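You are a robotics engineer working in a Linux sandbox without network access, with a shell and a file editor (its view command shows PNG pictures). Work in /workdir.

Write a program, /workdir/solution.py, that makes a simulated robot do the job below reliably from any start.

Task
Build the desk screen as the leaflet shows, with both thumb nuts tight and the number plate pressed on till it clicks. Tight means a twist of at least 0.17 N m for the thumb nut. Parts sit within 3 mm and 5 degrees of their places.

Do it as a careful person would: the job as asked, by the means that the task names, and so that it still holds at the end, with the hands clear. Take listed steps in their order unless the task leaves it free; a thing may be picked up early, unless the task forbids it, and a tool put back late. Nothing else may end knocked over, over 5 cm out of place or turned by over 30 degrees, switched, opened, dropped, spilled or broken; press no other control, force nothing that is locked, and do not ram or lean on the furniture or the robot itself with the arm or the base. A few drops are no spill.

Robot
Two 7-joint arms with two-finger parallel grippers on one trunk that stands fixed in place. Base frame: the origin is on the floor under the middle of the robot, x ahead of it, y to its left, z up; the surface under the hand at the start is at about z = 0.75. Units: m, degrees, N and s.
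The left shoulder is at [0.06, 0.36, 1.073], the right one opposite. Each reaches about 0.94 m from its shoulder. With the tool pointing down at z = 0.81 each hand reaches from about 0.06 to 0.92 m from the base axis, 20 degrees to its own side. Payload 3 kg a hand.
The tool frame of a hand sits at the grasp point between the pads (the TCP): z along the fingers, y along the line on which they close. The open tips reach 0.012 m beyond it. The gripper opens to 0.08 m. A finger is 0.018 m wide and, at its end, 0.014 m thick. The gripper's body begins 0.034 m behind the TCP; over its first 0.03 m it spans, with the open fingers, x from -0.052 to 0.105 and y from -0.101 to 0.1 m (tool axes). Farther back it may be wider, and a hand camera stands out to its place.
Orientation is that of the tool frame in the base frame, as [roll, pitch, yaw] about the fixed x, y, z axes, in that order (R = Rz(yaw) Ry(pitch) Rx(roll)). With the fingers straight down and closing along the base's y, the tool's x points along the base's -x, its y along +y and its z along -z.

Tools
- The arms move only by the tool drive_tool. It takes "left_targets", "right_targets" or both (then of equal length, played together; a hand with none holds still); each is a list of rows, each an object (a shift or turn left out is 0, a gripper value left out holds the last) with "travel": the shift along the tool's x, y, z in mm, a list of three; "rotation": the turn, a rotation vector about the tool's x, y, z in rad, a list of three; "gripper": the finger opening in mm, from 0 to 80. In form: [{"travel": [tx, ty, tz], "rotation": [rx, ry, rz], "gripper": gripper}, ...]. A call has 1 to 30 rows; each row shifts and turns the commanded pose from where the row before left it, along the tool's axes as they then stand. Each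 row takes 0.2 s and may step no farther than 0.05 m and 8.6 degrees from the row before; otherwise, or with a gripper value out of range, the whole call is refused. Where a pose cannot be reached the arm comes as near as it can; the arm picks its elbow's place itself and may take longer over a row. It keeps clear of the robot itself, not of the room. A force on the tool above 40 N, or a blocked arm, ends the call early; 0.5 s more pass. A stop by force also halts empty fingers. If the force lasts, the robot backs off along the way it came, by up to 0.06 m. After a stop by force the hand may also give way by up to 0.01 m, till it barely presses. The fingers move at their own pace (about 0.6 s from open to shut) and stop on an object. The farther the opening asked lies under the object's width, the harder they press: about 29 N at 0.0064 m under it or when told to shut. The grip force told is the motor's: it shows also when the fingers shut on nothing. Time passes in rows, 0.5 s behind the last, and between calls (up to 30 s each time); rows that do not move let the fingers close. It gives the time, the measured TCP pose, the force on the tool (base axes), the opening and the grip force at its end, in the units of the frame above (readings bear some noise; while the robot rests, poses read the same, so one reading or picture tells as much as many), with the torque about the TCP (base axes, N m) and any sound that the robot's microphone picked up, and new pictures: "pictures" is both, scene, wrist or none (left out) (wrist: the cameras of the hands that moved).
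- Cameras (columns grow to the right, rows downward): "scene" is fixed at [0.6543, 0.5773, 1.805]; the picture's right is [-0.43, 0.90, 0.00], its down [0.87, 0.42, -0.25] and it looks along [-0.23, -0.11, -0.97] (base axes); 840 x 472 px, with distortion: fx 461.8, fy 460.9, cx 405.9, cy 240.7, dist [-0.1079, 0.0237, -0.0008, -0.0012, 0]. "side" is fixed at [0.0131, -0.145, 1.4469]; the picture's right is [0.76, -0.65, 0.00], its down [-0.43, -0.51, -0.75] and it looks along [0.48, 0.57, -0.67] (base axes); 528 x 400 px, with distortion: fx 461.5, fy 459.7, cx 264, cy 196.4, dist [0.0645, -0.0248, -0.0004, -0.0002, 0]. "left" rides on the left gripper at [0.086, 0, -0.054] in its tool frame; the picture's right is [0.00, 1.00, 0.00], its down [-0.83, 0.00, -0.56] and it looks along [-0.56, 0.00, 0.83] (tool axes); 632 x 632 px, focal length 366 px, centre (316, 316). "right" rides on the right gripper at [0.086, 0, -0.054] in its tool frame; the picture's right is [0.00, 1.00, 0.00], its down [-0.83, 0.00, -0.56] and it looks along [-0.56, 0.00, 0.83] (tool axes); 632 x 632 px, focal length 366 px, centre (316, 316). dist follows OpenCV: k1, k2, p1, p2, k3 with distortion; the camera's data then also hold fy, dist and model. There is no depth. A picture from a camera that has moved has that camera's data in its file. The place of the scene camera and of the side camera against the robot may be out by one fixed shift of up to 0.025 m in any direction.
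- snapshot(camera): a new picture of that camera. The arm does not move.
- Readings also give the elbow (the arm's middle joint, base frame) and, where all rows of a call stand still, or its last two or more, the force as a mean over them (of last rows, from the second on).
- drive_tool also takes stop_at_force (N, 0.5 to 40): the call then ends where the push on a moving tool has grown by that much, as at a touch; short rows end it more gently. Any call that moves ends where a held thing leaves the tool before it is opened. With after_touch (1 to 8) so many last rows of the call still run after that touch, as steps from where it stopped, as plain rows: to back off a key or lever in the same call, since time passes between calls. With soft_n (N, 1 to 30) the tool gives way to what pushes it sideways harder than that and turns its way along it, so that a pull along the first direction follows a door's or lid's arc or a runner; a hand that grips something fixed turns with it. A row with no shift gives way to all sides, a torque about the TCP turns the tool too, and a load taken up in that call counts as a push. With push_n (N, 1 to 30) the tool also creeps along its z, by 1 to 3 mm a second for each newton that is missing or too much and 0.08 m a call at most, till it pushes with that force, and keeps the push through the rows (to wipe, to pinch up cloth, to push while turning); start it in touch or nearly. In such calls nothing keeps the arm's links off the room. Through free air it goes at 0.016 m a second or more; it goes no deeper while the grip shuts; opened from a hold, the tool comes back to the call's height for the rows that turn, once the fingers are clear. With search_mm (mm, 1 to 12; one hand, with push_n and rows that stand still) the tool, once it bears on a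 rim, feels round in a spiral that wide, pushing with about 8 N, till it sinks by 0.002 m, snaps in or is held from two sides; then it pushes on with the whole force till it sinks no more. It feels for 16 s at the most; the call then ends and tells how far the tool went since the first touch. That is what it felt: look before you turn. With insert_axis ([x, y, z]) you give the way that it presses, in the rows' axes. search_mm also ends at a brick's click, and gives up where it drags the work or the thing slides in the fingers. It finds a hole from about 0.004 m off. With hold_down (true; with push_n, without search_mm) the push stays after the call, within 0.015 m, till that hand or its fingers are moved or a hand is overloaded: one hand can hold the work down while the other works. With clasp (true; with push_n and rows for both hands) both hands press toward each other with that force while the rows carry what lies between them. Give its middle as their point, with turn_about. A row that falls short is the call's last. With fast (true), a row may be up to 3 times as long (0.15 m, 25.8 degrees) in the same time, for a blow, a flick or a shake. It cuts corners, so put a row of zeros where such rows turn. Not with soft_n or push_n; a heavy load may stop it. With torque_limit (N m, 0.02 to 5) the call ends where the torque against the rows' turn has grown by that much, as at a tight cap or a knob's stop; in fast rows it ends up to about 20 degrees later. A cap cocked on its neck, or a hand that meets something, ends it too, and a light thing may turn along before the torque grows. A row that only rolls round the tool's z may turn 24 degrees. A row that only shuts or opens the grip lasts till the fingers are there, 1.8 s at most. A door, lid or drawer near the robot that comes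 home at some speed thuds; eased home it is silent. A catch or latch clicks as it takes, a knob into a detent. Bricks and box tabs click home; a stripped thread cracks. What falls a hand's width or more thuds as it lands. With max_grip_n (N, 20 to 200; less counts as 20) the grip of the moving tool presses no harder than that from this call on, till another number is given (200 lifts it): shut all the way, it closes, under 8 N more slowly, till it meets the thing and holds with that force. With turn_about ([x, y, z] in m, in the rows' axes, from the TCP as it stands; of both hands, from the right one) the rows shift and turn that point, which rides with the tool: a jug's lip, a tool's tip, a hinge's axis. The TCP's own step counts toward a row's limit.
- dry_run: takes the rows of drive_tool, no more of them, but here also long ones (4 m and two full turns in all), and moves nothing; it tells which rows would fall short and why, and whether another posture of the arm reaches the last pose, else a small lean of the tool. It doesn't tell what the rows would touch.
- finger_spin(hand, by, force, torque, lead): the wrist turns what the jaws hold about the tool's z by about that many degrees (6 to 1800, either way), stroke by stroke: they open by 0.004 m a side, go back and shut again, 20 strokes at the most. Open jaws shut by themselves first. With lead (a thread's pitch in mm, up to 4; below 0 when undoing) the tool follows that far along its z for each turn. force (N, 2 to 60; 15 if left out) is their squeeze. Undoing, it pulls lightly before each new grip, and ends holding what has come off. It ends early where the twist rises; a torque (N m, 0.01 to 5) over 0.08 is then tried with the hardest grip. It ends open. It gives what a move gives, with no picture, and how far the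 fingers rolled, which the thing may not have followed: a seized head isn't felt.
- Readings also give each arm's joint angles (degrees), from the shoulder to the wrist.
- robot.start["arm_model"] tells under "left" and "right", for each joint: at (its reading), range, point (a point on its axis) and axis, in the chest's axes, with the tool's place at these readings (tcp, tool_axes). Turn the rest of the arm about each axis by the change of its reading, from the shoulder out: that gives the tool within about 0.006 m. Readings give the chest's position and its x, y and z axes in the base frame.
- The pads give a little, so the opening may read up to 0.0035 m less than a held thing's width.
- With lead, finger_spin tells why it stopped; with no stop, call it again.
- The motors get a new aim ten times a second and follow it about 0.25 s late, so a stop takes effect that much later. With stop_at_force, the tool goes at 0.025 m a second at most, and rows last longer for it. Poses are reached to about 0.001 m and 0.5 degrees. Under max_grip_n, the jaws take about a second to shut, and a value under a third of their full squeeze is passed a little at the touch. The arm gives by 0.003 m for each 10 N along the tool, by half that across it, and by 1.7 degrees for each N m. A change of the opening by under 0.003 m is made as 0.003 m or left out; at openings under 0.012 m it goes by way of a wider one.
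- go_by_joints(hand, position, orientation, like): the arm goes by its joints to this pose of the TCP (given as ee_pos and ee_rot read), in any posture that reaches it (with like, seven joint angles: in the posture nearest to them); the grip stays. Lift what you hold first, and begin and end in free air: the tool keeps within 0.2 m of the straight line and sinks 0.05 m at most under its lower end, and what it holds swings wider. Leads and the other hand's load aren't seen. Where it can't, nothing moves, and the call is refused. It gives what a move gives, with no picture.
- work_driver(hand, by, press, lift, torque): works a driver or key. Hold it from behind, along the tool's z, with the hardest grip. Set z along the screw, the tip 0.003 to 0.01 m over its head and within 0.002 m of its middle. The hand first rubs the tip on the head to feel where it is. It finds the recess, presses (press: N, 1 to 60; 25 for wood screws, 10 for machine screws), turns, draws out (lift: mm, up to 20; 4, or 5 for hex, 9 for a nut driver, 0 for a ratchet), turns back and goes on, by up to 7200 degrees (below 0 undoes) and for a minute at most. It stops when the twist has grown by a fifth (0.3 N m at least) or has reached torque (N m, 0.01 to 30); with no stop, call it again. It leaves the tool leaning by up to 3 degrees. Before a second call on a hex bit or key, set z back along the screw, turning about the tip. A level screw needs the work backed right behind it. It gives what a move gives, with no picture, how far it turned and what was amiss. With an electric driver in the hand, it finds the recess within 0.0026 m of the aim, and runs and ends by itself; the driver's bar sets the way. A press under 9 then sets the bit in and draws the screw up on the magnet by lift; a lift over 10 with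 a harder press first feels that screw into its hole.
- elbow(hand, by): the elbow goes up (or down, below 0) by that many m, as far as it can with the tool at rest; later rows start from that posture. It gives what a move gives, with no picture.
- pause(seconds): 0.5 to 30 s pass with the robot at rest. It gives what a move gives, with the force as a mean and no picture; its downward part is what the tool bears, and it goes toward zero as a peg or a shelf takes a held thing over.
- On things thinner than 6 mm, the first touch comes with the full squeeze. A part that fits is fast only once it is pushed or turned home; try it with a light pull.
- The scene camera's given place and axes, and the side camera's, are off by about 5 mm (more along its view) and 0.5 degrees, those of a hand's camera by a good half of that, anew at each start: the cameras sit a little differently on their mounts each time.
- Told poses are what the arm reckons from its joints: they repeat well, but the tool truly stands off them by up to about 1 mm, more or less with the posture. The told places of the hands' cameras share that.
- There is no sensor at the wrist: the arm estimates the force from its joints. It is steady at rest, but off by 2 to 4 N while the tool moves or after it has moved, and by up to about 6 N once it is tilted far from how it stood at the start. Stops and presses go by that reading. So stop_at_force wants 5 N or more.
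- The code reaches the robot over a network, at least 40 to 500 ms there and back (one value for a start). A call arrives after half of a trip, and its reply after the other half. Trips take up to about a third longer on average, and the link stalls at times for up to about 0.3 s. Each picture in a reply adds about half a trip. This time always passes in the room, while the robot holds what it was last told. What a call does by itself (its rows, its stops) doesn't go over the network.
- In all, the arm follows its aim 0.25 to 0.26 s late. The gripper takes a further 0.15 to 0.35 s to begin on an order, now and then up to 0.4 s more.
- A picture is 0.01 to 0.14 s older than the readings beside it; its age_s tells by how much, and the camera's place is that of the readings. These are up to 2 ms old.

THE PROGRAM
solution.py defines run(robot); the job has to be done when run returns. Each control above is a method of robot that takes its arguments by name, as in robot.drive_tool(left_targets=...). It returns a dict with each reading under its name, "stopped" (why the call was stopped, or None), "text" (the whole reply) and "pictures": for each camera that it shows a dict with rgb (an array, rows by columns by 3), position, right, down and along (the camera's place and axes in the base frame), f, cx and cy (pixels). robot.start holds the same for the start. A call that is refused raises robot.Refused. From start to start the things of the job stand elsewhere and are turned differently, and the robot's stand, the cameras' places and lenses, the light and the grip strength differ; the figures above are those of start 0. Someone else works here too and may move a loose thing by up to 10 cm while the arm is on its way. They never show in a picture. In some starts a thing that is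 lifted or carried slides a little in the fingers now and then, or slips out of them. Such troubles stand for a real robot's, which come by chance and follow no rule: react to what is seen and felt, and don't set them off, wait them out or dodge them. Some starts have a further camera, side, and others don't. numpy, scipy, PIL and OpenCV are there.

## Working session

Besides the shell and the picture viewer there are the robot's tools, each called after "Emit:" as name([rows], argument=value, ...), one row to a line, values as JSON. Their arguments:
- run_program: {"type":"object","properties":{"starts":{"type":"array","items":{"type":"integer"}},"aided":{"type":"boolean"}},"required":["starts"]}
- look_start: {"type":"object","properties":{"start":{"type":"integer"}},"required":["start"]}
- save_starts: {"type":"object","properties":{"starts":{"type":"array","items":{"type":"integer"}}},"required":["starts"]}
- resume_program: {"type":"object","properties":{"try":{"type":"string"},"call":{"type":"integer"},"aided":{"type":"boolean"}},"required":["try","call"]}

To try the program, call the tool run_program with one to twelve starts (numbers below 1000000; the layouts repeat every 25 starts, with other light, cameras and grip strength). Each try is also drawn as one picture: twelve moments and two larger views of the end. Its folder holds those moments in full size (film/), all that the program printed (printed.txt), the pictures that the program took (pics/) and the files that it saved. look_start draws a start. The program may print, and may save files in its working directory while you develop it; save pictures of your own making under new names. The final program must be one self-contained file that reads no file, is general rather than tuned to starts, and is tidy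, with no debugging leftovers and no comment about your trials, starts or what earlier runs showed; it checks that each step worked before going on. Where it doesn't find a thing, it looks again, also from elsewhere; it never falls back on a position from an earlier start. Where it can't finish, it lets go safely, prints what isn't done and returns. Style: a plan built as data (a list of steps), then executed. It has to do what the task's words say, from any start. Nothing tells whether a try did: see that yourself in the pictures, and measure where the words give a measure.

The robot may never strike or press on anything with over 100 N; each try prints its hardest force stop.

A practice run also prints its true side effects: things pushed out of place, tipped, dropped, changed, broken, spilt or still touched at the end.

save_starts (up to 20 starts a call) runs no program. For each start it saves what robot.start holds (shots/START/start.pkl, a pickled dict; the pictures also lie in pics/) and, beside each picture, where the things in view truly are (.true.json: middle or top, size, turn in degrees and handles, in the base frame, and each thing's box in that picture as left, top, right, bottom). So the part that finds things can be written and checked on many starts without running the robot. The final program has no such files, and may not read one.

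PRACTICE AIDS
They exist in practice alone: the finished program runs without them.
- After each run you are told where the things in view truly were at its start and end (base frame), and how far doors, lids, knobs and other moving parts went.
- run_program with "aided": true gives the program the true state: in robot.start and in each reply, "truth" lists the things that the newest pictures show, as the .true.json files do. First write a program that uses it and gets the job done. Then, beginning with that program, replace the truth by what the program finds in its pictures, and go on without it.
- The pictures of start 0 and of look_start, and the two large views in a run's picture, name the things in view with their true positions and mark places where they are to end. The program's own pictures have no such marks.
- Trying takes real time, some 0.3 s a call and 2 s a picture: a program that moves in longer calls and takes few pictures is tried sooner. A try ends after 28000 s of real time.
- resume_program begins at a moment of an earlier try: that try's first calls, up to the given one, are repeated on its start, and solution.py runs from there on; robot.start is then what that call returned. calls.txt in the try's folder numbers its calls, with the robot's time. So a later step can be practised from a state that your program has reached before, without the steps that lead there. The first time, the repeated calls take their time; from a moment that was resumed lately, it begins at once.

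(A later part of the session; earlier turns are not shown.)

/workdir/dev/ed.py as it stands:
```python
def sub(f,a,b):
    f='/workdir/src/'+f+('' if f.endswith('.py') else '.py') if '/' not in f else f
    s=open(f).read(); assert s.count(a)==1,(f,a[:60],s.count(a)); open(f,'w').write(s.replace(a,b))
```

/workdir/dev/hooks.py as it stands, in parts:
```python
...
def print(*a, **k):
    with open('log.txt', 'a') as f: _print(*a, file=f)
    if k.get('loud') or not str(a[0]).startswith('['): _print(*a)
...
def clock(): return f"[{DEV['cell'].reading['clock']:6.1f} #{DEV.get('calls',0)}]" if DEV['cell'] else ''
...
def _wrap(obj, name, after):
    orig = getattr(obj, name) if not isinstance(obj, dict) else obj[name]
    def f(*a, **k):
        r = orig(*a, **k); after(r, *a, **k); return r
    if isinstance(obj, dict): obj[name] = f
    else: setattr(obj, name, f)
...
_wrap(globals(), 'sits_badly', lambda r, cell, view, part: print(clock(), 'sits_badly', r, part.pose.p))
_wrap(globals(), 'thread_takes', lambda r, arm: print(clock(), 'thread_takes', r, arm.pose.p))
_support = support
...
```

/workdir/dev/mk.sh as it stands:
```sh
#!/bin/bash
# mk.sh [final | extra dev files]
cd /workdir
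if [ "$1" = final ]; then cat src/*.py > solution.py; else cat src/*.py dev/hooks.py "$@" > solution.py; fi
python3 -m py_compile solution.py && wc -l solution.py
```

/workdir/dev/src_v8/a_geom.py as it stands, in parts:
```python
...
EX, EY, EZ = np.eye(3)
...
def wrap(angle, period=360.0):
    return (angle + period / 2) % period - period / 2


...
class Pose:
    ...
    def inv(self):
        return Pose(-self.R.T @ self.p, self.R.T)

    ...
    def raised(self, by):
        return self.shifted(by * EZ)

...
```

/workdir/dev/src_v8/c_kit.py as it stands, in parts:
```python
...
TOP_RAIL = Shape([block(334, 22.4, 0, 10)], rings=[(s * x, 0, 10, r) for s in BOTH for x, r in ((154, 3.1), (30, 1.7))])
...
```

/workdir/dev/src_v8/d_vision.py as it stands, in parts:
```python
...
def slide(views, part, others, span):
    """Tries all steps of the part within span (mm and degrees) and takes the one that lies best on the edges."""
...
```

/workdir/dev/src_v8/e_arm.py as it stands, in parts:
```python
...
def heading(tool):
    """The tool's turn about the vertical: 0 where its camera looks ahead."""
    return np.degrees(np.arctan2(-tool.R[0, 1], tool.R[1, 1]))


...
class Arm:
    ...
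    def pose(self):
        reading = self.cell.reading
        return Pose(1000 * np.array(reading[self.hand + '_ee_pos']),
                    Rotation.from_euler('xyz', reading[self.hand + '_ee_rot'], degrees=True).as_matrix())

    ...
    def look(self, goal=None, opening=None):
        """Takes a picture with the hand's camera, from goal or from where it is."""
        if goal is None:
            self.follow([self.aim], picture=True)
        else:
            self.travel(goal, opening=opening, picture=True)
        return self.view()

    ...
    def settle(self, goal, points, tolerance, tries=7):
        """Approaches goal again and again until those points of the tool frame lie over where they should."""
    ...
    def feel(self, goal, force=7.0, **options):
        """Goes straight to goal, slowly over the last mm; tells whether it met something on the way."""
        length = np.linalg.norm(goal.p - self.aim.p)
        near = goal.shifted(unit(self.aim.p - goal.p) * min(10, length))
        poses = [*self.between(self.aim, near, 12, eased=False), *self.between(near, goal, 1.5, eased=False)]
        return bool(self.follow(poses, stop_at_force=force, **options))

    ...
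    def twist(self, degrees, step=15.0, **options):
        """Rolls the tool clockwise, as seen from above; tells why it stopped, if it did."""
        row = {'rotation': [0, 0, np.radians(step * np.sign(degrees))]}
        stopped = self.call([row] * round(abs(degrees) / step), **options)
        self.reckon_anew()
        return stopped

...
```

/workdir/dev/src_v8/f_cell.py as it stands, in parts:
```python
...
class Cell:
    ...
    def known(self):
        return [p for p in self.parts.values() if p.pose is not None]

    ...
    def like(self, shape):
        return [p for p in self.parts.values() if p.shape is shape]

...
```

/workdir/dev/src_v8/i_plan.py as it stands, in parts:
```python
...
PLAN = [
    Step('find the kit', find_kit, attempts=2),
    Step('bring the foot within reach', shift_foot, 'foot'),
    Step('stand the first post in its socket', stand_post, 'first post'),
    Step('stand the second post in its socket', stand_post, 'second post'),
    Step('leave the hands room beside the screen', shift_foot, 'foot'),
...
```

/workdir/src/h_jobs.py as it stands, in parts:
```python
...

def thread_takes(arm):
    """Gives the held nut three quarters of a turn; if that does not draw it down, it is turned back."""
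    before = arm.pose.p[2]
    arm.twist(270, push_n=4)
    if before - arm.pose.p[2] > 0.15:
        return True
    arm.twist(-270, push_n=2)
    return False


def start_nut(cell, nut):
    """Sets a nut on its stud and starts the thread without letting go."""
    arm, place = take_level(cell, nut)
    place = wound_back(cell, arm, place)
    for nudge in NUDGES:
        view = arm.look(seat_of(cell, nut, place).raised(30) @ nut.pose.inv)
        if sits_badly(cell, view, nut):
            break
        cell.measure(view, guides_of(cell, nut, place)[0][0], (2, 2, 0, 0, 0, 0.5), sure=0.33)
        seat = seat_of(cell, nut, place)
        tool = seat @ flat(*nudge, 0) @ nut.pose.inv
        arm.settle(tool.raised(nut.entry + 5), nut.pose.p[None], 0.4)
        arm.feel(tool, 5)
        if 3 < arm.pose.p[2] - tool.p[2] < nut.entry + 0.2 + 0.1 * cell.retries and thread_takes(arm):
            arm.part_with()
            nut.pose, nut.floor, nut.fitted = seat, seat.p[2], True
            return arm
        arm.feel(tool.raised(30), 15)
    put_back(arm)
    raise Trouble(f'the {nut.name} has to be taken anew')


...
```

```bash
cd /workdir && cat > /tmp/e.py <<'E'
exec(open('/workdir/dev/ed.py').read())
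sub('h_jobs','''def thread_takes(arm):
    """Gives the held nut three quarters of a turn; if that does not draw it down, it is turned back."""
    before = arm.pose.p[2]
    arm.twist(270, push_n=4)
    if before - arm.pose.p[2] > 0.15:
        return True
    arm.twist(-270, push_n=2)
    return False
''','''def rail_lift(cell, arm):
    """How far the top rail stands over its seat under the hand."""
    rail = cell.like(TOP_RAIL)[0]
    was, under_hand = rail.pose, rail.pose.inv(arm.pose.p) * EX
    slide([arm.look()], rail, cell.known(), (0, 1.5, 3, 0, 1.1, 0))
    lifted, rail.pose = rail.pose, was
    return (lifted(under_hand) - was(under_hand))[2]


def holds_pull(cell, arm):
    """Pulls lightly at the held nut; if that is resisted or lifts the rail, the nut is set back down."""
    low, level = arm.aim, rail_lift(cell, arm)
    caught = arm.feel(low.raised(5), 8) or rail_lift(cell, arm) > level + 2 or arm.feel(low.raised(12), 8)
    if caught:
        arm.feel(low.raised(-1), 8)
    return caught


def thread_takes(cell, arm):
    """Gives the held nut three quarters of a turn; tells whether that drew it down or else made it fast."""
    before = arm.pose.p[2]
    arm.twist(270, push_n=4)
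    return before - arm.pose.p[2] > 0.25 or holds_pull(cell, arm)
''')
sub('h_jobs','and thread_takes(arm):','and thread_takes(cell, arm):')
E
python3 /tmp/e.py; sed -i "s/'thread_takes', lambda r, arm:/'thread_takes', lambda r, cell, arm:/" dev/hooks.py
cat >> dev/hooks.py <<'E'
_wrap(globals(), 'rail_lift', lambda r, cell, arm: print(clock(), 'RAIL_LIFT', round(r, 1), 'v', arm.last_view.id, arm.pose.p, arm.force, 'askew', round(wrap(heading(arm.pose) - cell.foot.pose.yaw, 180))))
_wrap(globals(), 'holds_pull', lambda r, cell, arm: print(clock(), 'HOLDS_PULL', r, arm.pose.p))
E
cat > dev/x7.py <<'E'


def thread_takes(cell, arm):
    low = arm.aim
    if holds_pull(cell, arm): print('FALSE POSITIVE')
    else:
        arm.settle(low.raised(7), arm.held.pose.p[None], 0.4); arm.feel(low.raised(-6), 5)
    before = arm.pose.p[2]
    arm.twist(270, push_n=4)
    print(clock(), 'DESCENT', before - arm.pose.p[2])
    r = holds_pull(cell, arm)
    if not r: print('FALSE NEGATIVE')
    return r
del PLAN[11]
E
grep -n "thread_takes" dev/f*.py; awk 'length>120' src/*.py; dev/mk.sh dev/x7.py
```

```text
2022 solution.py
```

Emit:
run_program(starts=[5331,300,307,312,316], aided=true)

```text
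start 5331: the program ran to its end; ended at 1098 s after 244 calls; force stops 0; side effects: none; picture: runs/048_start5331/film.png
truly, at the start (base frame, m): screen foot middle [0.554, 0.376, 0.769], turned -168.0 degrees; grooved post middle [0.529, 0.179, 0.862], turned -101.0 degrees; grooved post middle [0.607, 0.163, 0.862], turned -11.0 degrees; pin board middle [0.445, 0.729, 0.804], turned -1.0 degrees; joining rail middle [0.443, 0.624, 0.782], turned -1.0 degrees; frosted pane middle [0.444, 0.674, 0.787], turned -1.0 degrees; top rail middle [0.479, 0.087, 0.777], turned -11.0 degrees; thumb nut middle [0.469, 0.137, 0.779], turned -101.0 degrees; thumb nut middle [0.557, 0.119, 0.78], turned -101.0 degrees; number plate middle [0.416, 0.201, 0.792], turned -11.0 degrees; fittings board middle [0.49, 0.141, 0.761], turned -101.0 degrees; panel stand middle [0.444, 0.679, 0.761], turned -91.0 degrees
truly, at the end (base frame, m): screen foot middle [0.554, 0.376, 0.769], turned -168.0 degrees; grooved post middle [0.407, 0.346, 0.87], turned 11.0 degrees; grooved post middle [0.7, 0.406, 0.87], turned -170.0 degrees; pin board middle [0.554, 0.376, 0.838], turned 12.0 degrees; joining rail middle [0.554, 0.376, 0.893], turned 12.0 degrees; frosted pane middle [0.554, 0.376, 0.927], turned 12.0 degrees; top rail middle [0.554, 0.376, 0.963], turned 11.0 degrees; thumb nut middle [0.704, 0.407, 0.975], turned 93.0 degrees; thumb nut middle [0.403, 0.345, 0.975], turned -20.0 degrees; number plate middle [0.416, 0.201, 0.792], turned -11.0 degrees; panel stand middle [0.444, 0.679, 0.761], turned -91.0 degrees
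FALSE POSITIVE
The desk screen is built.

start 300: the program ran to its end; ended at 1047 s after 236 calls; force stops 0; side effects: none; picture: runs/048_start300/film.png
truly, at the start (base frame, m): screen foot middle [0.499, 0.481, 0.769], turned 60.0 degrees; grooved post middle [0.501, 0.201, 0.862], turned -93.0 degrees; grooved post middle [0.581, 0.198, 0.862], turned -3.0 degrees; pin board middle [0.453, 0.842, 0.804], turned 11.0 degrees; joining rail middle [0.473, 0.739, 0.782], turned 11.0 degrees; frosted pane middle [0.464, 0.788, 0.787], turned 11.0 degrees; top rail middle [0.466, 0.103, 0.777], turned -3.0 degrees; thumb nut middle [0.448, 0.151, 0.779], turned -93.0 degrees; thumb nut middle [0.538, 0.146, 0.78], turned -93.0 degrees; number plate middle [0.386, 0.207, 0.792], turned -3.0 degrees; fittings board middle [0.469, 0.158, 0.761], turned -93.0 degrees
truly, at the end (base frame, m): screen foot middle [0.499, 0.481, 0.769], turned 60.0 degrees; grooved post middle [0.425, 0.35, 0.869], turned 59.0 degrees; grooved post middle [0.573, 0.611, 0.869], turned -120.0 degrees; pin board middle [0.499, 0.481, 0.838], turned 61.0 degrees; joining rail middle [0.499, 0.481, 0.893], turned 61.0 degrees; frosted pane middle [0.499, 0.481, 0.927], turned 61.0 degrees; top rail middle [0.5, 0.482, 0.963], turned 61.0 degrees; thumb nut middle [0.423, 0.347, 0.975], turned -20.0 degrees; thumb nut middle [0.575, 0.615, 0.975], turned -48.0 degrees; number plate middle [0.386, 0.207, 0.792], turned -3.0 degrees; panel stand middle [0.463, 0.793, 0.761], turned -79.0 degrees
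FALSE POSITIVE
The desk screen is built.

start 307: the program ran to its end; ended at 966 s after 229 calls; force stops 0; side effects: none; picture: runs/048_start307/film.png
truly, at the start (base frame, m): screen foot middle [0.516, 0.427, 0.769], turned 35.0 degrees; grooved post middle [0.537, 0.148, 0.862], turned -74.0 degrees; grooved post middle [0.614, 0.17, 0.862], turned 16.0 degrees; pin board middle [0.488, 0.797, 0.804], turned 24.0 degrees; joining rail middle [0.53, 0.701, 0.782], turned 24.0 degrees; frosted pane middle [0.51, 0.747, 0.787], turned 24.0 degrees; top rail middle [0.535, 0.044, 0.777], turned 16.0 degrees; thumb nut middle [0.503, 0.083, 0.779], turned -74.0 degrees; thumb nut middle [0.59, 0.108, 0.78], turned -74.0 degrees; number plate middle [0.426, 0.117, 0.792], turned 16.0 degrees; panel stand middle [0.508, 0.752, 0.761], turned -66.0 degrees; fittings board middle [0.52, 0.097, 0.761], turned -74.0 degrees; screen leaflet middle [0.808, 0.638, 0.883], turned -89.0 degrees
truly, at the end (base frame, m): screen foot middle [0.516, 0.427, 0.769], turned 35.0 degrees; grooved post middle [0.393, 0.341, 0.87], turned 34.0 degrees; grooved post middle [0.638, 0.514, 0.87], turned -146.0 degrees; pin board middle [0.515, 0.427, 0.838], turned 35.0 degrees; joining rail middle [0.515, 0.427, 0.893], turned 35.0 degrees; frosted pane middle [0.515, 0.427, 0.927], turned 35.0 degrees; top rail middle [0.515, 0.427, 0.963], turned 35.0 degrees; thumb nut middle [0.641, 0.516, 0.975], turned 122.0 degrees; thumb nut middle [0.389, 0.339, 0.975], turned -24.0 degrees; number plate middle [0.426, 0.117, 0.792], turned 16.0 degrees; panel stand middle [0.508, 0.752, 0.761], turned -66.0 degrees
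FALSE POSITIVE
FALSE NEGATIVE
The desk screen is built.

start 312: the program ran to its end; ended at 1286 s after 313 calls; force stops 0; side effects: none; picture: runs/048_start312/film.png
truly, at the start (base frame, m): screen foot middle [0.527, 0.071, 0.769], turned 134.0 degrees; grooved post middle [0.588, -0.196, 0.862], turned -80.0 degrees; grooved post middle [0.667, -0.182, 0.862], turned 10.0 degrees; pin board middle [0.534, 0.417, 0.804], turned -16.0 degrees; joining rail middle [0.504, 0.317, 0.782], turned -16.0 degrees; frosted pane middle [0.518, 0.365, 0.787], turned -16.0 degrees; top rail middle [0.576, -0.299, 0.777], turned 10.0 degrees; thumb nut middle [0.548, -0.256, 0.779], turned -80.0 degrees; thumb nut middle [0.637, -0.241, 0.78], turned -80.0 degrees; number plate middle [0.475, -0.215, 0.792], turned 10.0 degrees; fittings board middle [0.566, -0.245, 0.761], turned -80.0 degrees; panel stand middle [0.52, 0.369, 0.761], turned -106.0 degrees; screen leaflet middle [0.825, 0.33, 0.883], turned -90.0 degrees
truly, at the end (base frame, m): screen foot middle [0.587, 0.091, 0.769], turned 135.0 degrees; grooved post middle [0.482, 0.198, 0.869], turned -46.0 degrees; grooved post middle [0.693, -0.016, 0.869], turned 133.0 degrees; pin board middle [0.587, 0.091, 0.838], turned -45.0 degrees; joining rail middle [0.587, 0.091, 0.893], turned -45.0 degrees; frosted pane middle [0.588, 0.091, 0.927], turned -45.0 degrees; top rail middle [0.587, 0.092, 0.963], turned -45.0 degrees; thumb nut middle [0.695, -0.018, 0.975], turned 179.0 degrees; thumb nut middle [0.479, 0.201, 0.975], turned 101.0 degrees; number plate middle [0.475, -0.215, 0.792], turned 10.0 degrees; panel stand middle [0.52, 0.37, 0.761], turned -106.0 degrees
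truly, parts that move: light switch rocker turns from -7 (shut) to 7 (open) degrees: 7 at the start, 7 to 7 on the way, 7 at the end
While trying to stand the first post in its socket: the foot is not where it was
While trying to slide the pin board into the grooves: the pin board slipped out of the fingers
FALSE POSITIVE
FALSE NEGATIVE
FALSE NEGATIVE
FALSE NEGATIVE
The desk screen is built.

start 316: the program ran to its end; ended at 1042 s after 255 calls; force stops 0; side effects: none; picture: runs/048_start316/film.png
truly, at the start (base frame, m): screen foot middle [0.555, 0.062, 0.769], turned 86.0 degrees; grooved post middle [0.588, -0.224, 0.862], turned -101.0 degrees; grooved post middle [0.667, -0.24, 0.862], turned -11.0 degrees; pin board middle [0.491, 0.418, 0.804], turned 10.0 degrees; joining rail middle [0.51, 0.314, 0.782], turned 10.0 degrees; frosted pane middle [0.501, 0.364, 0.787], turned 10.0 degrees; top rail middle [0.54, -0.317, 0.777], turned -11.0 degrees; thumb nut middle [0.529, -0.267, 0.779], turned -101.0 degrees; thumb nut middle [0.618, -0.284, 0.78], turned -101.0 degrees; number plate middle [0.475, -0.202, 0.792], turned -11.0 degrees; screen leaflet middle [0.804, 0.225, 0.883], turned -88.0 degrees; fittings board middle [0.55, -0.263, 0.761], turned -101.0 degrees; panel stand middle [0.5, 0.369, 0.761], turned -80.0 degrees; light switch rocker middle [0.935, -0.25, 1.193], turned to 7.0 degrees (shut -7.0, open 7.0)
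truly, at the end (base frame, m): screen foot middle [0.569, 0.031, 0.769], turned 104.0 degrees; grooved post middle [0.532, 0.176, 0.87], turned -76.0 degrees; grooved post middle [0.606, -0.114, 0.87], turned 104.0 degrees; pin board middle [0.569, 0.031, 0.838], turned -76.0 degrees; joining rail middle [0.569, 0.031, 0.893], turned -76.0 degrees; frosted pane middle [0.569, 0.031, 0.927], turned -76.0 degrees; top rail middle [0.569, 0.031, 0.963], turned 104.0 degrees; thumb nut middle [0.53, 0.18, 0.975], turned 82.0 degrees; thumb nut middle [0.607, -0.118, 0.975], turned 164.0 degrees; number plate middle [0.475, -0.202, 0.792], turned -11.0 degrees; panel stand middle [0.5, 0.369, 0.761], turned -80.0 degrees
truly, parts that move: light switch rocker turns from -7 (shut) to 7 (open) degrees: 7 at the start, 7 to 7 on the way, 7 at the end
FALSE POSITIVE
The desk screen is built.
```

```bash
cd /workdir && for d in runs/048_*; do echo $d; awk '/STEP lay the top/,0' $d/log.txt | grep "RAIL_LIFT\|HOLDS\|DESCENT\|FALSE\|truth top\|truth grooved" | sed 's/^\[[^]]*\] //; s/\[ *[-0-9.]* *[-0-9.]* *\([-0-9.]*\) *\]/\1/g' | tr '\n' '|' | sed 's/HOLDS_PULL \([A-Za-z]*\) \([0-9.]*\)|/=> \1 \2\n/g; s/RAIL_LIFT/L/g; s/truth //g'; echo; done
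```

```text
runs/048_start300
L -0.1 v 64 989.8 1.4 askew 60|grooved post 874. -119.0 0|L 4.7 v 65 994.1 0.3 askew 60|=> True 989.8
FALSE POSITIVE|DESCENT 0.7000000000000455|L 1.2 v 66 989.1 5.9 askew -30|L 4.7 v 67 992.5 0.2 askew -29|=> True 989.2
L 0.8 v 74 990.8 1.7 askew 32|L 0.8 v 75 995.7 2.3 askew 32|=> False 1003.
DESCENT 0.5000000000001137|L -0.4 v 76 990.2 0.3 askew -58|L 0.5 v 77 992.7 -3.1 askew -58|grooved post 874. 60.0 1|top rail 966. 61.0 1|=> True 990.1

runs/048_start307
L 0.0 v 63 990.7 -1.1 askew 56|grooved post 874. 35.0 0|L 5.1 v 64 994.9 -4.5 askew 56|=> True 990.8
FALSE POSITIVE|DESCENT 0.900000000000091|L -1.0 v 65 989.9 3.5 askew -34|L 1.8 v 66 992.8 -4.2 askew -34|=> True 989.9
L -0.6 v 73 990.3 -0.4 askew 75|L -0.3 v 74 995. -3. askew 75|=> False 1001.5
DESCENT 0.6999999999999318|L 1.1 v 75 989.5 4.1 askew -16|L 2.8 v 76 990.6 -4.5 askew -15|grooved post 874. -145.0 1|top rail 965. 36.0 1|=> False 994.4
FALSE NEGATIVE|top rail 968. 36.0 1|L 0.1 v 78 990.8 0.1 askew 74|L -0.5 v 79 995.2 -1.3 askew 74|=> False 1002.3
DESCENT 0.7000000000000455|L 0.9 v 80 989.9 5.4 askew -16|L 3.0 v 81 991. -3.2 askew -15|=> True 990.

runs/048_start312
L -0.5 v 75 991. 1.1 askew -76|grooved post 874. -45.0 0|L 5.5 v 76 995.2 -2. askew -76|=> True 991.
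FALSE POSITIVE|DESCENT 1.1000000000000227|L -0.1 v 77 989.9 1. askew 13|L 3.1 v 78 992.8 -4.6 askew 14|=> True 989.9
L 0.5 v 85 990.6 0.2 askew 79|L 0.1 v 86 995.3 -1.4 askew 78|=> False 1002.
DESCENT 1.1000000000000227|L -1.5 v 87 989.4 3.1 askew -11|L -0.8 v 88 990.4 -3.6 askew -11|grooved post 876. 134.0 0|top rail 969. -45.0 0|=> False 996.3
FALSE NEGATIVE|grooved post 878. -46.0 0|grooved post 879. 136.0 0|top rail 972. -45.0 0|grooved post 887. -46.0 0|top rail 981. -45.0 0|L 0.0 v 90 990.6 -0.9 askew 78|top rail 964. -45.0 1|L 1.5 v 91 993.1 -6.1 askew 78|top rail 967. -45.0 1|=> False 997.5
DESCENT 0.8999999999999773|L -1.8 v 92 989.7 2.6 askew -12|L -0.5 v 93 990.6 -5.1 askew -12|=> False 994.7
FALSE NEGATIVE|L -0.0 v 96 990.9 1.9 askew 78|L -1.0 v 97 995.4 -0.2 askew 78|=> False 1002.5
DESCENT 1.0|L -1.7 v 98 989.9 3.3 askew -12|L -0.8 v 99 991. -3.4 askew -11|=> False 995.1
FALSE NEGATIVE|grooved post 872. -46.0 1|L -1.0 v 101 991. 1.6 askew 78|L -0.5 v 102 995.7 0.2 askew 78|=> False 1002.6
DESCENT 1.1000000000000227|L -3.2 v 103 990. 3.4 askew -12|L -1.0 v 104 991.2 -5.2 askew -11|=> True 990.1

runs/048_start316
L 0.9 v 70 990.8 0.9 askew -75|grooved post 873. 104.0 0|L 4.5 v 71 994.4 -1.4 askew -75|=> True 990.5
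FALSE POSITIVE|DESCENT 0.6000000000000227|L -0.3 v 72 989.9 3.5 askew 15|L 2.5 v 73 992.7 -1.9 askew 15|=> True 989.7
L 0.5 v 80 990.4 1.1 askew -51|L 0.5 v 81 994.7 1.9 askew -51|=> False 1001.8
DESCENT 0.7999999999999545|L 0.6 v 82 989.7 5.6 askew 39|L 5.1 v 83 991.9 -1.7 askew 40|=> True 989.7

runs/048_start5331
L 0.0 v 68 990.9 1.3 askew 81|L 4.0 v 69 994.9 -0.7 askew 81|=> True 990.9
FALSE POSITIVE|DESCENT 0.2999999999999545|L 1.0 v 70 990.6 4.2 askew -10|grooved post 873. 11.0 0|L 5.4 v 71 994. -2.1 askew -9|=> True 990.5
L -1.3 v 78 990.3 1.9 askew 87|L -0.9 v 79 994.8 0.8 askew 87|=> False 1002.3
DESCENT 0.2999999999999545|L 0.4 v 80 990.1 3.1 askew -3|L 4.7 v 81 992.6 -2.9 askew -2|=> True 990.3
```

```bash
cd /workdir && cat > /tmp/e.py <<'E'
exec(open('/workdir/dev/ed.py').read())
s=open('/workdir/src/h_jobs.py').read()
a=s.index('def rail_lift'); b=s.index('def thread_takes')
s=s[:a]+'''def height_over_rail(cell, arm):
    """How high the hand stands over the top rail, by a picture."""
    rail = cell.like(TOP_RAIL)[0]
    was = rail.pose
    slide([arm.look()], rail, cell.known(), (0, 1.5, 3, 0, 1.1, 0))
    height, rail.pose = rail.pose.inv(arm.pose.p)[2], was
    return height


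def holds_pull(cell, arm):
    """Pulls lightly at the held nut; if it does not come away from the rail, it is set back down."""
    low, before = arm.aim, height_over_rail(cell, arm)
    arm.feel(low.raised(5), 8)
    if height_over_rail(cell, arm) > before + 2.8:
        return False
    arm.feel(low.raised(-1), 8)
    return True


'''+s[b:]
open('/workdir/src/h_jobs.py','w').write(s)
sub('h_jobs','''        if 3 < arm.pose.p[2] - tool.p[2] < nut.entry + 0.2 + 0.1 * cell.retries and thread_takes(cell, arm):
''','''        on_stud = 3 < arm.pose.p[2] - tool.p[2] < nut.entry + 0.2 + 0.1 * cell.retries or holds_pull(cell, arm)
        if on_stud and thread_takes(cell, arm):
''')
E
python3 /tmp/e.py; sed -i "s/'rail_lift'/'height_over_rail'/" dev/hooks.py; awk 'length>120' src/*.py; sed -i "s/print('FALSE POSITIVE')/print(clock(), 'CAUGHT UNTURNED')/" dev/x7.py; dev/mk.sh dev/x7.py; grep -B6 -A14 "TROUBLE.*frosted" runs/047_start44446/log.txt | grep -v HELD | cut -c1-150 | grep -v "q0.[0-3]"
```

```text
2024 solution.py
[ 497.7 #144] TEXT stopped in row 12 (left hand): the force on the tool changed by as much as was asked; the commanded pose now lies on the row's line
[ 497.7 #144] feel True miss [ 0.01 -0.37  5.61  0.2   0.02 -0.17] F [-0.2 -0.6  0.7] T [0.03, -0.07, 0.19] q [ 89 -38 -89 139 -50  54  28]
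[ 497.7 #144] LOWERED frosted pane [-0.25 -0.24  1.4   0.2   0.06 -0.17] [-0.2 -0.6  0.7]
[ 499.0 #145] grip 20 19.900000000000002 0.1 [-0.4 -0.6  0.5]
[ 501.9 #147] locate foot  [58] q0.82 moved [-0.01  0.92  0.73  0.2   0.12  0.23] [525.7  354.47 750.42] y-6.87 t0.23
[ 501.9 #147] height frosted pane 0.3 2.0
[ 501.9 #147] TROUBLE Trouble the frosted pane is not to be seen in its place
While trying to slide the frosted pane into the joining rail: the frosted pane is not to be seen in its place
[ 518.7 #151] locate foot  [59] q0.82 moved [-0.56 -0.19  0.75  0.02 -0.02 -0.01] [525.01 353.43 750.44] y-7.11 t0.03
[ 518.7 #151] height frosted pane 0.84 0.0
[ 518.7 #151] STEP slide the frosted pane into the joining rail True 1
[ 518.7 #151] TRANSFER top rail left 45 place [  0.   0. 208.] grip [ 0.   0.  13.5] 0
[ 524.8 #152] locate first post  [60] q0.67 moved [ 0.41  1.69  0.35  0.17 -0.1   0.61] [673.88 334.02 763.13] y173.28 t0.15
[ 529.7 #153] locate second post  [61] q0.65 moved [-0.06  0.73  0.05  0.04 -0.05  0.38] [376.52 373.51 761.41] y-6.10 t0.09
[ 537.4 #155] locate top rail  [62] q0.82 moved [ 0.36  0.12  0.02 -0.01 -0.   -0.01] [535.25  61.05 772.1 ] y-22.38 t0.00
[ 545.8 #157] locate top rail  [63] q0.87 moved [ 1.03  0.13 -0.53  0.    0.    0.08] [536.26  60.77 771.58] y-22.30 t0.00
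[ 552.0 #160] settle [-0.25 -0.25  0.1 ]
[ 554.8 #161] feel False miss [ 0.15 -0.65  0.2   0.04  0.09 -0.22] F [-0.2  0.1  1.9] T [-0.11, 0.08, 0.04] q [ 154  -55 -122  118  -66   49   50]
[ 556.3 #162] grip 0 21.6 32.1 [-0.2 -0.3  1.6]
[ 559.0 #163] feel False miss [ 0.25 -0.55 -0.1   0.04  0.09 -0.22] F [-0.2 -0.8 -1.2] T [0.02, -0.02, 0.13] q [ 152  -53 -119  119  -64   51   49]
```

Emit:
run_program(starts=[307,312,309,322], aided=true)

```text
start 307: the program ran to its end; ended at 953 s after 222 calls; force stops 0; side effects: none; picture: runs/049_start307/film.png
truly, at the start (base frame, m): screen foot middle [0.516, 0.427, 0.769], turned 35.0 degrees; grooved post middle [0.537, 0.148, 0.862], turned -74.0 degrees; grooved post middle [0.614, 0.17, 0.862], turned 16.0 degrees; pin board middle [0.488, 0.797, 0.804], turned 24.0 degrees; joining rail middle [0.53, 0.701, 0.782], turned 24.0 degrees; frosted pane middle [0.51, 0.747, 0.787], turned 24.0 degrees; top rail middle [0.535, 0.044, 0.777], turned 16.0 degrees; thumb nut middle [0.503, 0.083, 0.779], turned -74.0 degrees; thumb nut middle [0.59, 0.108, 0.78], turned -74.0 degrees; number plate middle [0.426, 0.117, 0.792], turned 16.0 degrees; panel stand middle [0.508, 0.752, 0.761], turned -66.0 degrees; fittings board middle [0.52, 0.097, 0.761], turned -74.0 degrees; screen leaflet middle [0.808, 0.638, 0.883], turned -89.0 degrees
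truly, at the end (base frame, m): screen foot middle [0.516, 0.427, 0.769], turned 35.0 degrees; grooved post middle [0.393, 0.341, 0.87], turned 35.0 degrees; grooved post middle [0.638, 0.514, 0.87], turned -146.0 degrees; pin board middle [0.516, 0.427, 0.838], turned 35.0 degrees; joining rail middle [0.516, 0.427, 0.893], turned 35.0 degrees; frosted pane middle [0.516, 0.427, 0.927], turned 35.0 degrees; top rail middle [0.516, 0.428, 0.963], turned 35.0 degrees; thumb nut middle [0.641, 0.516, 0.975], turned 116.0 degrees; thumb nut middle [0.39, 0.338, 0.975], turned -18.0 degrees; number plate middle [0.426, 0.117, 0.792], turned 16.0 degrees; panel stand middle [0.508, 0.752, 0.761], turned -66.0 degrees
The desk screen is built.

start 312: the program ran to its end; ended at 1116 s after 249 calls; force stops 0; side effects: none; picture: runs/049_start312/film.png
truly, at the start (base frame, m): screen foot middle [0.527, 0.071, 0.769], turned 134.0 degrees; grooved post middle [0.588, -0.196, 0.862], turned -80.0 degrees; grooved post middle [0.667, -0.182, 0.862], turned 10.0 degrees; pin board middle [0.534, 0.417, 0.804], turned -16.0 degrees; joining rail middle [0.504, 0.317, 0.782], turned -16.0 degrees; frosted pane middle [0.518, 0.365, 0.787], turned -16.0 degrees; top rail middle [0.576, -0.299, 0.777], turned 10.0 degrees; thumb nut middle [0.548, -0.256, 0.779], turned -80.0 degrees; thumb nut middle [0.637, -0.241, 0.78], turned -80.0 degrees; number plate middle [0.475, -0.215, 0.792], turned 10.0 degrees; fittings board middle [0.566, -0.245, 0.761], turned -80.0 degrees; panel stand middle [0.52, 0.369, 0.761], turned -106.0 degrees; screen leaflet middle [0.825, 0.33, 0.883], turned -90.0 degrees
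truly, at the end (base frame, m): screen foot middle [0.527, 0.071, 0.769], turned 134.0 degrees; grooved post middle [0.422, 0.178, 0.869], turned -46.0 degrees; grooved post middle [0.632, -0.037, 0.869], turned 133.0 degrees; pin board middle [0.527, 0.071, 0.838], turned -46.0 degrees; joining rail middle [0.527, 0.071, 0.893], turned -46.0 degrees; frosted pane middle [0.527, 0.071, 0.927], turned -46.0 degrees; top rail middle [0.527, 0.072, 0.963], turned 134.0 degrees; thumb nut middle [0.635, -0.039, 0.975], turned 175.0 degrees; thumb nut middle [0.419, 0.181, 0.975], turned 102.0 degrees; number plate middle [0.475, -0.215, 0.792], turned 10.0 degrees; panel stand middle [0.52, 0.37, 0.761], turned -106.0 degrees
truly, parts that move: light switch rocker turns from -7 (shut) to 7 (open) degrees: 7 at the start, 7 to 7 on the way, 7 at the end
While trying to stand the first post in its socket: the first post slid in the fingers
The desk screen is built.

start 309: the program ran to its end; ended at 1220 s after 267 calls; force stops 0; side effects: none; picture: runs/049_start309/film.png
truly, at the start (base frame, m): screen foot middle [0.747, -0.042, 0.769], turned -32.0 degrees; grooved post middle [0.597, -0.111, 0.862], turned -140.0 degrees; grooved post middle [0.648, -0.172, 0.862], turned -50.0 degrees; pin board middle [0.879, 0.25, 0.804], turned -25.0 degrees; joining rail middle [0.834, 0.155, 0.782], turned -25.0 degrees; frosted pane middle [0.856, 0.201, 0.787], turned -25.0 degrees; top rail middle [0.501, -0.152, 0.777], turned -50.0 degrees; thumb nut middle [0.524, -0.107, 0.779], turned -140.0 degrees; thumb nut middle [0.582, -0.175, 0.78], turned -140.0 degrees; number plate middle [0.523, -0.023, 0.792], turned -50.0 degrees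; fittings board middle [0.543, -0.117, 0.761], turned -140.0 degrees
truly, at the end (base frame, m): screen foot middle [0.699, -0.039, 0.769], turned -50.0 degrees; grooved post middle [0.797, -0.153, 0.87], turned 129.0 degrees; grooved post middle [0.602, 0.076, 0.87], turned -50.0 degrees; pin board middle [0.699, -0.039, 0.838], turned -50.0 degrees; joining rail middle [0.699, -0.039, 0.893], turned -50.0 degrees; frosted pane middle [0.699, -0.039, 0.927], turned -50.0 degrees; top rail middle [0.7, -0.039, 0.963], turned -49.0 degrees; thumb nut middle [0.8, -0.156, 0.976], turned -62.0 degrees; thumb nut middle [0.599, 0.079, 0.976], turned -40.0 degrees; number plate middle [0.523, -0.023, 0.792], turned -50.0 degrees
truly, parts that move: light switch rocker turns from -7 (shut) to 7 (open) degrees: 7 at the start, 7 to 7 on the way, 7 at the end
While trying to screw the first thumb nut tight: the second post is not where it was
The desk screen is built.

start 322: the program ran to its end; ended at 983 s after 235 calls; force stops 0; side effects: none; picture: runs/049_start322/film.png
truly, at the start (base frame, m): screen foot middle [0.464, 0.438, 0.769], turned -27.0 degrees; grooved post middle [0.592, 0.23, 0.862], turned -77.0 degrees; grooved post middle [0.669, 0.249, 0.862], turned 13.0 degrees; pin board middle [0.497, 0.76, 0.804], turned -10.0 degrees; joining rail middle [0.479, 0.657, 0.782], turned -10.0 degrees; frosted pane middle [0.487, 0.706, 0.787], turned -10.0 degrees; top rail middle [0.586, 0.126, 0.777], turned 13.0 degrees; thumb nut middle [0.555, 0.167, 0.779], turned -77.0 degrees; thumb nut middle [0.643, 0.188, 0.78], turned -77.0 degrees; number plate middle [0.48, 0.203, 0.792], turned 13.0 degrees; fittings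 board middle [0.573, 0.179, 0.761], turned -77.0 degrees; panel stand middle [0.488, 0.711, 0.761], turned -100.0 degrees; light switch rocker middle [0.885, 0.15, 1.193], turned to 7.0 degrees (shut -7.0, open 7.0)
truly, at the end (base frame, m): screen foot middle [0.493, 0.439, 0.769], turned -3.0 degrees; grooved post middle [0.343, 0.447, 0.869], turned -4.0 degrees; grooved post middle [0.643, 0.431, 0.869], turned 176.0 degrees; pin board middle [0.493, 0.439, 0.838], turned -3.0 degrees; joining rail middle [0.493, 0.439, 0.893], turned -3.0 degrees; frosted pane middle [0.493, 0.439, 0.927], turned -3.0 degrees; top rail middle [0.493, 0.439, 0.963], turned -3.0 degrees; thumb nut middle [0.647, 0.431, 0.975], turned 98.0 degrees; thumb nut middle [0.339, 0.447, 0.975], turned -5.0 degrees; number plate middle [0.48, 0.203, 0.792], turned 13.0 degrees; panel stand middle [0.488, 0.711, 0.761], turned -100.0 degrees
truly, parts that move: light switch rocker turns from -7 (shut) to 7 (open) degrees: 7 at the start, 7 to 7 on the way, 7 at the end
While trying to screw the second thumb nut tight: the second post is not where it was
The desk screen is built.
```

```bash
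cd /workdir && cp -r src dev/src_v9; for d in runs/049_*; do echo $d; awk '/STEP lay the top/,0' $d/log.txt | grep "RAIL_LIFT\|HOLDS\|DESCENT\|FALSE\|CAUGHT" | sed 's/^\[[^]]*\] //' | awk '{printf "%s %s | ", substr($1,1,4), substr($2,1,5)}'; echo; grep -B5 "TROUBLE.*post is not" $d/log.txt | cut -c1-140; done
```

```text
runs/049_start307
RAIL 31.4 | RAIL 31.5 | HOLD True | CAUG UNTUR | DESC 0.699 | RAIL 31.6 | RAIL 31.6 | HOLD True | RAIL 31.4 | RAIL 36.0 | HOLD False | DESC 0.699 | RAIL 32.5 | RAIL 31.5 | HOLD True | 
runs/049_start309
RAIL 34.0 | RAIL 33.8 | HOLD True | CAUG UNTUR | DESC 0.400 | RAIL 33.6 | RAIL 32.7 | HOLD True | RAIL 35.2 | RAIL 38.7 | HOLD False | DESC 0.800 | RAIL 31.6 | RAIL 32.9 | HOLD True | 
[ 693.9 #192] locate second post  [66] q0.35 moved [-3.02  0.52 -0.4   0.01  0.13 -1.1 ] [600.49  76.39 761.28] y-50.95 t0.19
[ 693.9 #192] locate second post  [66] q0.34 moved [-2.73  1.24 -0.31  0.05 -0.16  1.72] [601.23  76.63 761.36] y-48.13 t0.17
[ 693.9 #192] locate second post  [66] q0.33 moved [-2.85  1.37 -1.31  0.07 -0.16  0.16] [601.17  76.79 761.36] y-48.19 t0.17
[ 693.9 #192] locate second post  [66] q0.35 moved [-2.81  0.75 -1.34 -0.01 -0.17  1.77] [600.87  76.41 761.33] y-49.58 t0.17
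[ 693.9 #192] locate second post  [66] q0.33 moved [-2.86  1.4   0.66  0.11 -0.2   1.78] [601.26  76.84 761.32] y-48.07 t0.22
[ 693.9 #192] TROUBLE Trouble the second post is not where it was
runs/049_start312
RAIL 36.7 | RAIL 35.3 | HOLD True | CAUG UNTUR | DESC 1.100 | RAIL 33.6 | RAIL 34.3 | HOLD True | RAIL 32.0 | RAIL 36.3 | HOLD False | DESC 0.700 | RAIL 32.3 | RAIL 32.3 | HOLD True | 
runs/049_start322
RAIL 32.3 | RAIL 32.2 | HOLD True | CAUG UNTUR | DESC 0.599 | RAIL 32.4 | RAIL 31.5 | HOLD True | RAIL 32.5 | RAIL 37.9 | HOLD False | DESC 0.199 | RAIL 31.5 | RAIL 30.2 | HOLD True | 
[ 742.8 #200] locate second post  [71] q0.44 moved [ 0.3   0.19 -0.29 -0.12 -0.04 -1.84] [643.11 430.98 762.47] y175.65 t0.12
[ 742.8 #200] locate second post  [71] q0.42 moved [ 0.33  0.49 -0.15 -0.05 -0.05 -1.4 ] [643.07 430.69 762.59] y176.10 t0.07
[ 742.8 #200] locate second post  [71] q0.42 moved [ 0.57  0.29 -1.2  -0.08 -0.11 -2.82] [642.85 430.88 762.53] y176.18 t0.14
[ 742.8 #200] locate second post  [71] q0.44 moved [ 0.27 -0.23 -0.69  0.12 -0.08  0.51] [643.17 431.41 763.04] y176.50 t0.14
[ 742.8 #200] locate second post  [71] q0.42 moved [ 0.42  0.37  0.82 -0.07 -0.08 -1.5 ] [642.98 430.82 762.55] y176.00 t0.10
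[ 742.8 #200] TROUBLE Trouble the second post is not where it was
```

```bash
cd /workdir && dev/mk.sh
```

```text
2010 solution.py
```

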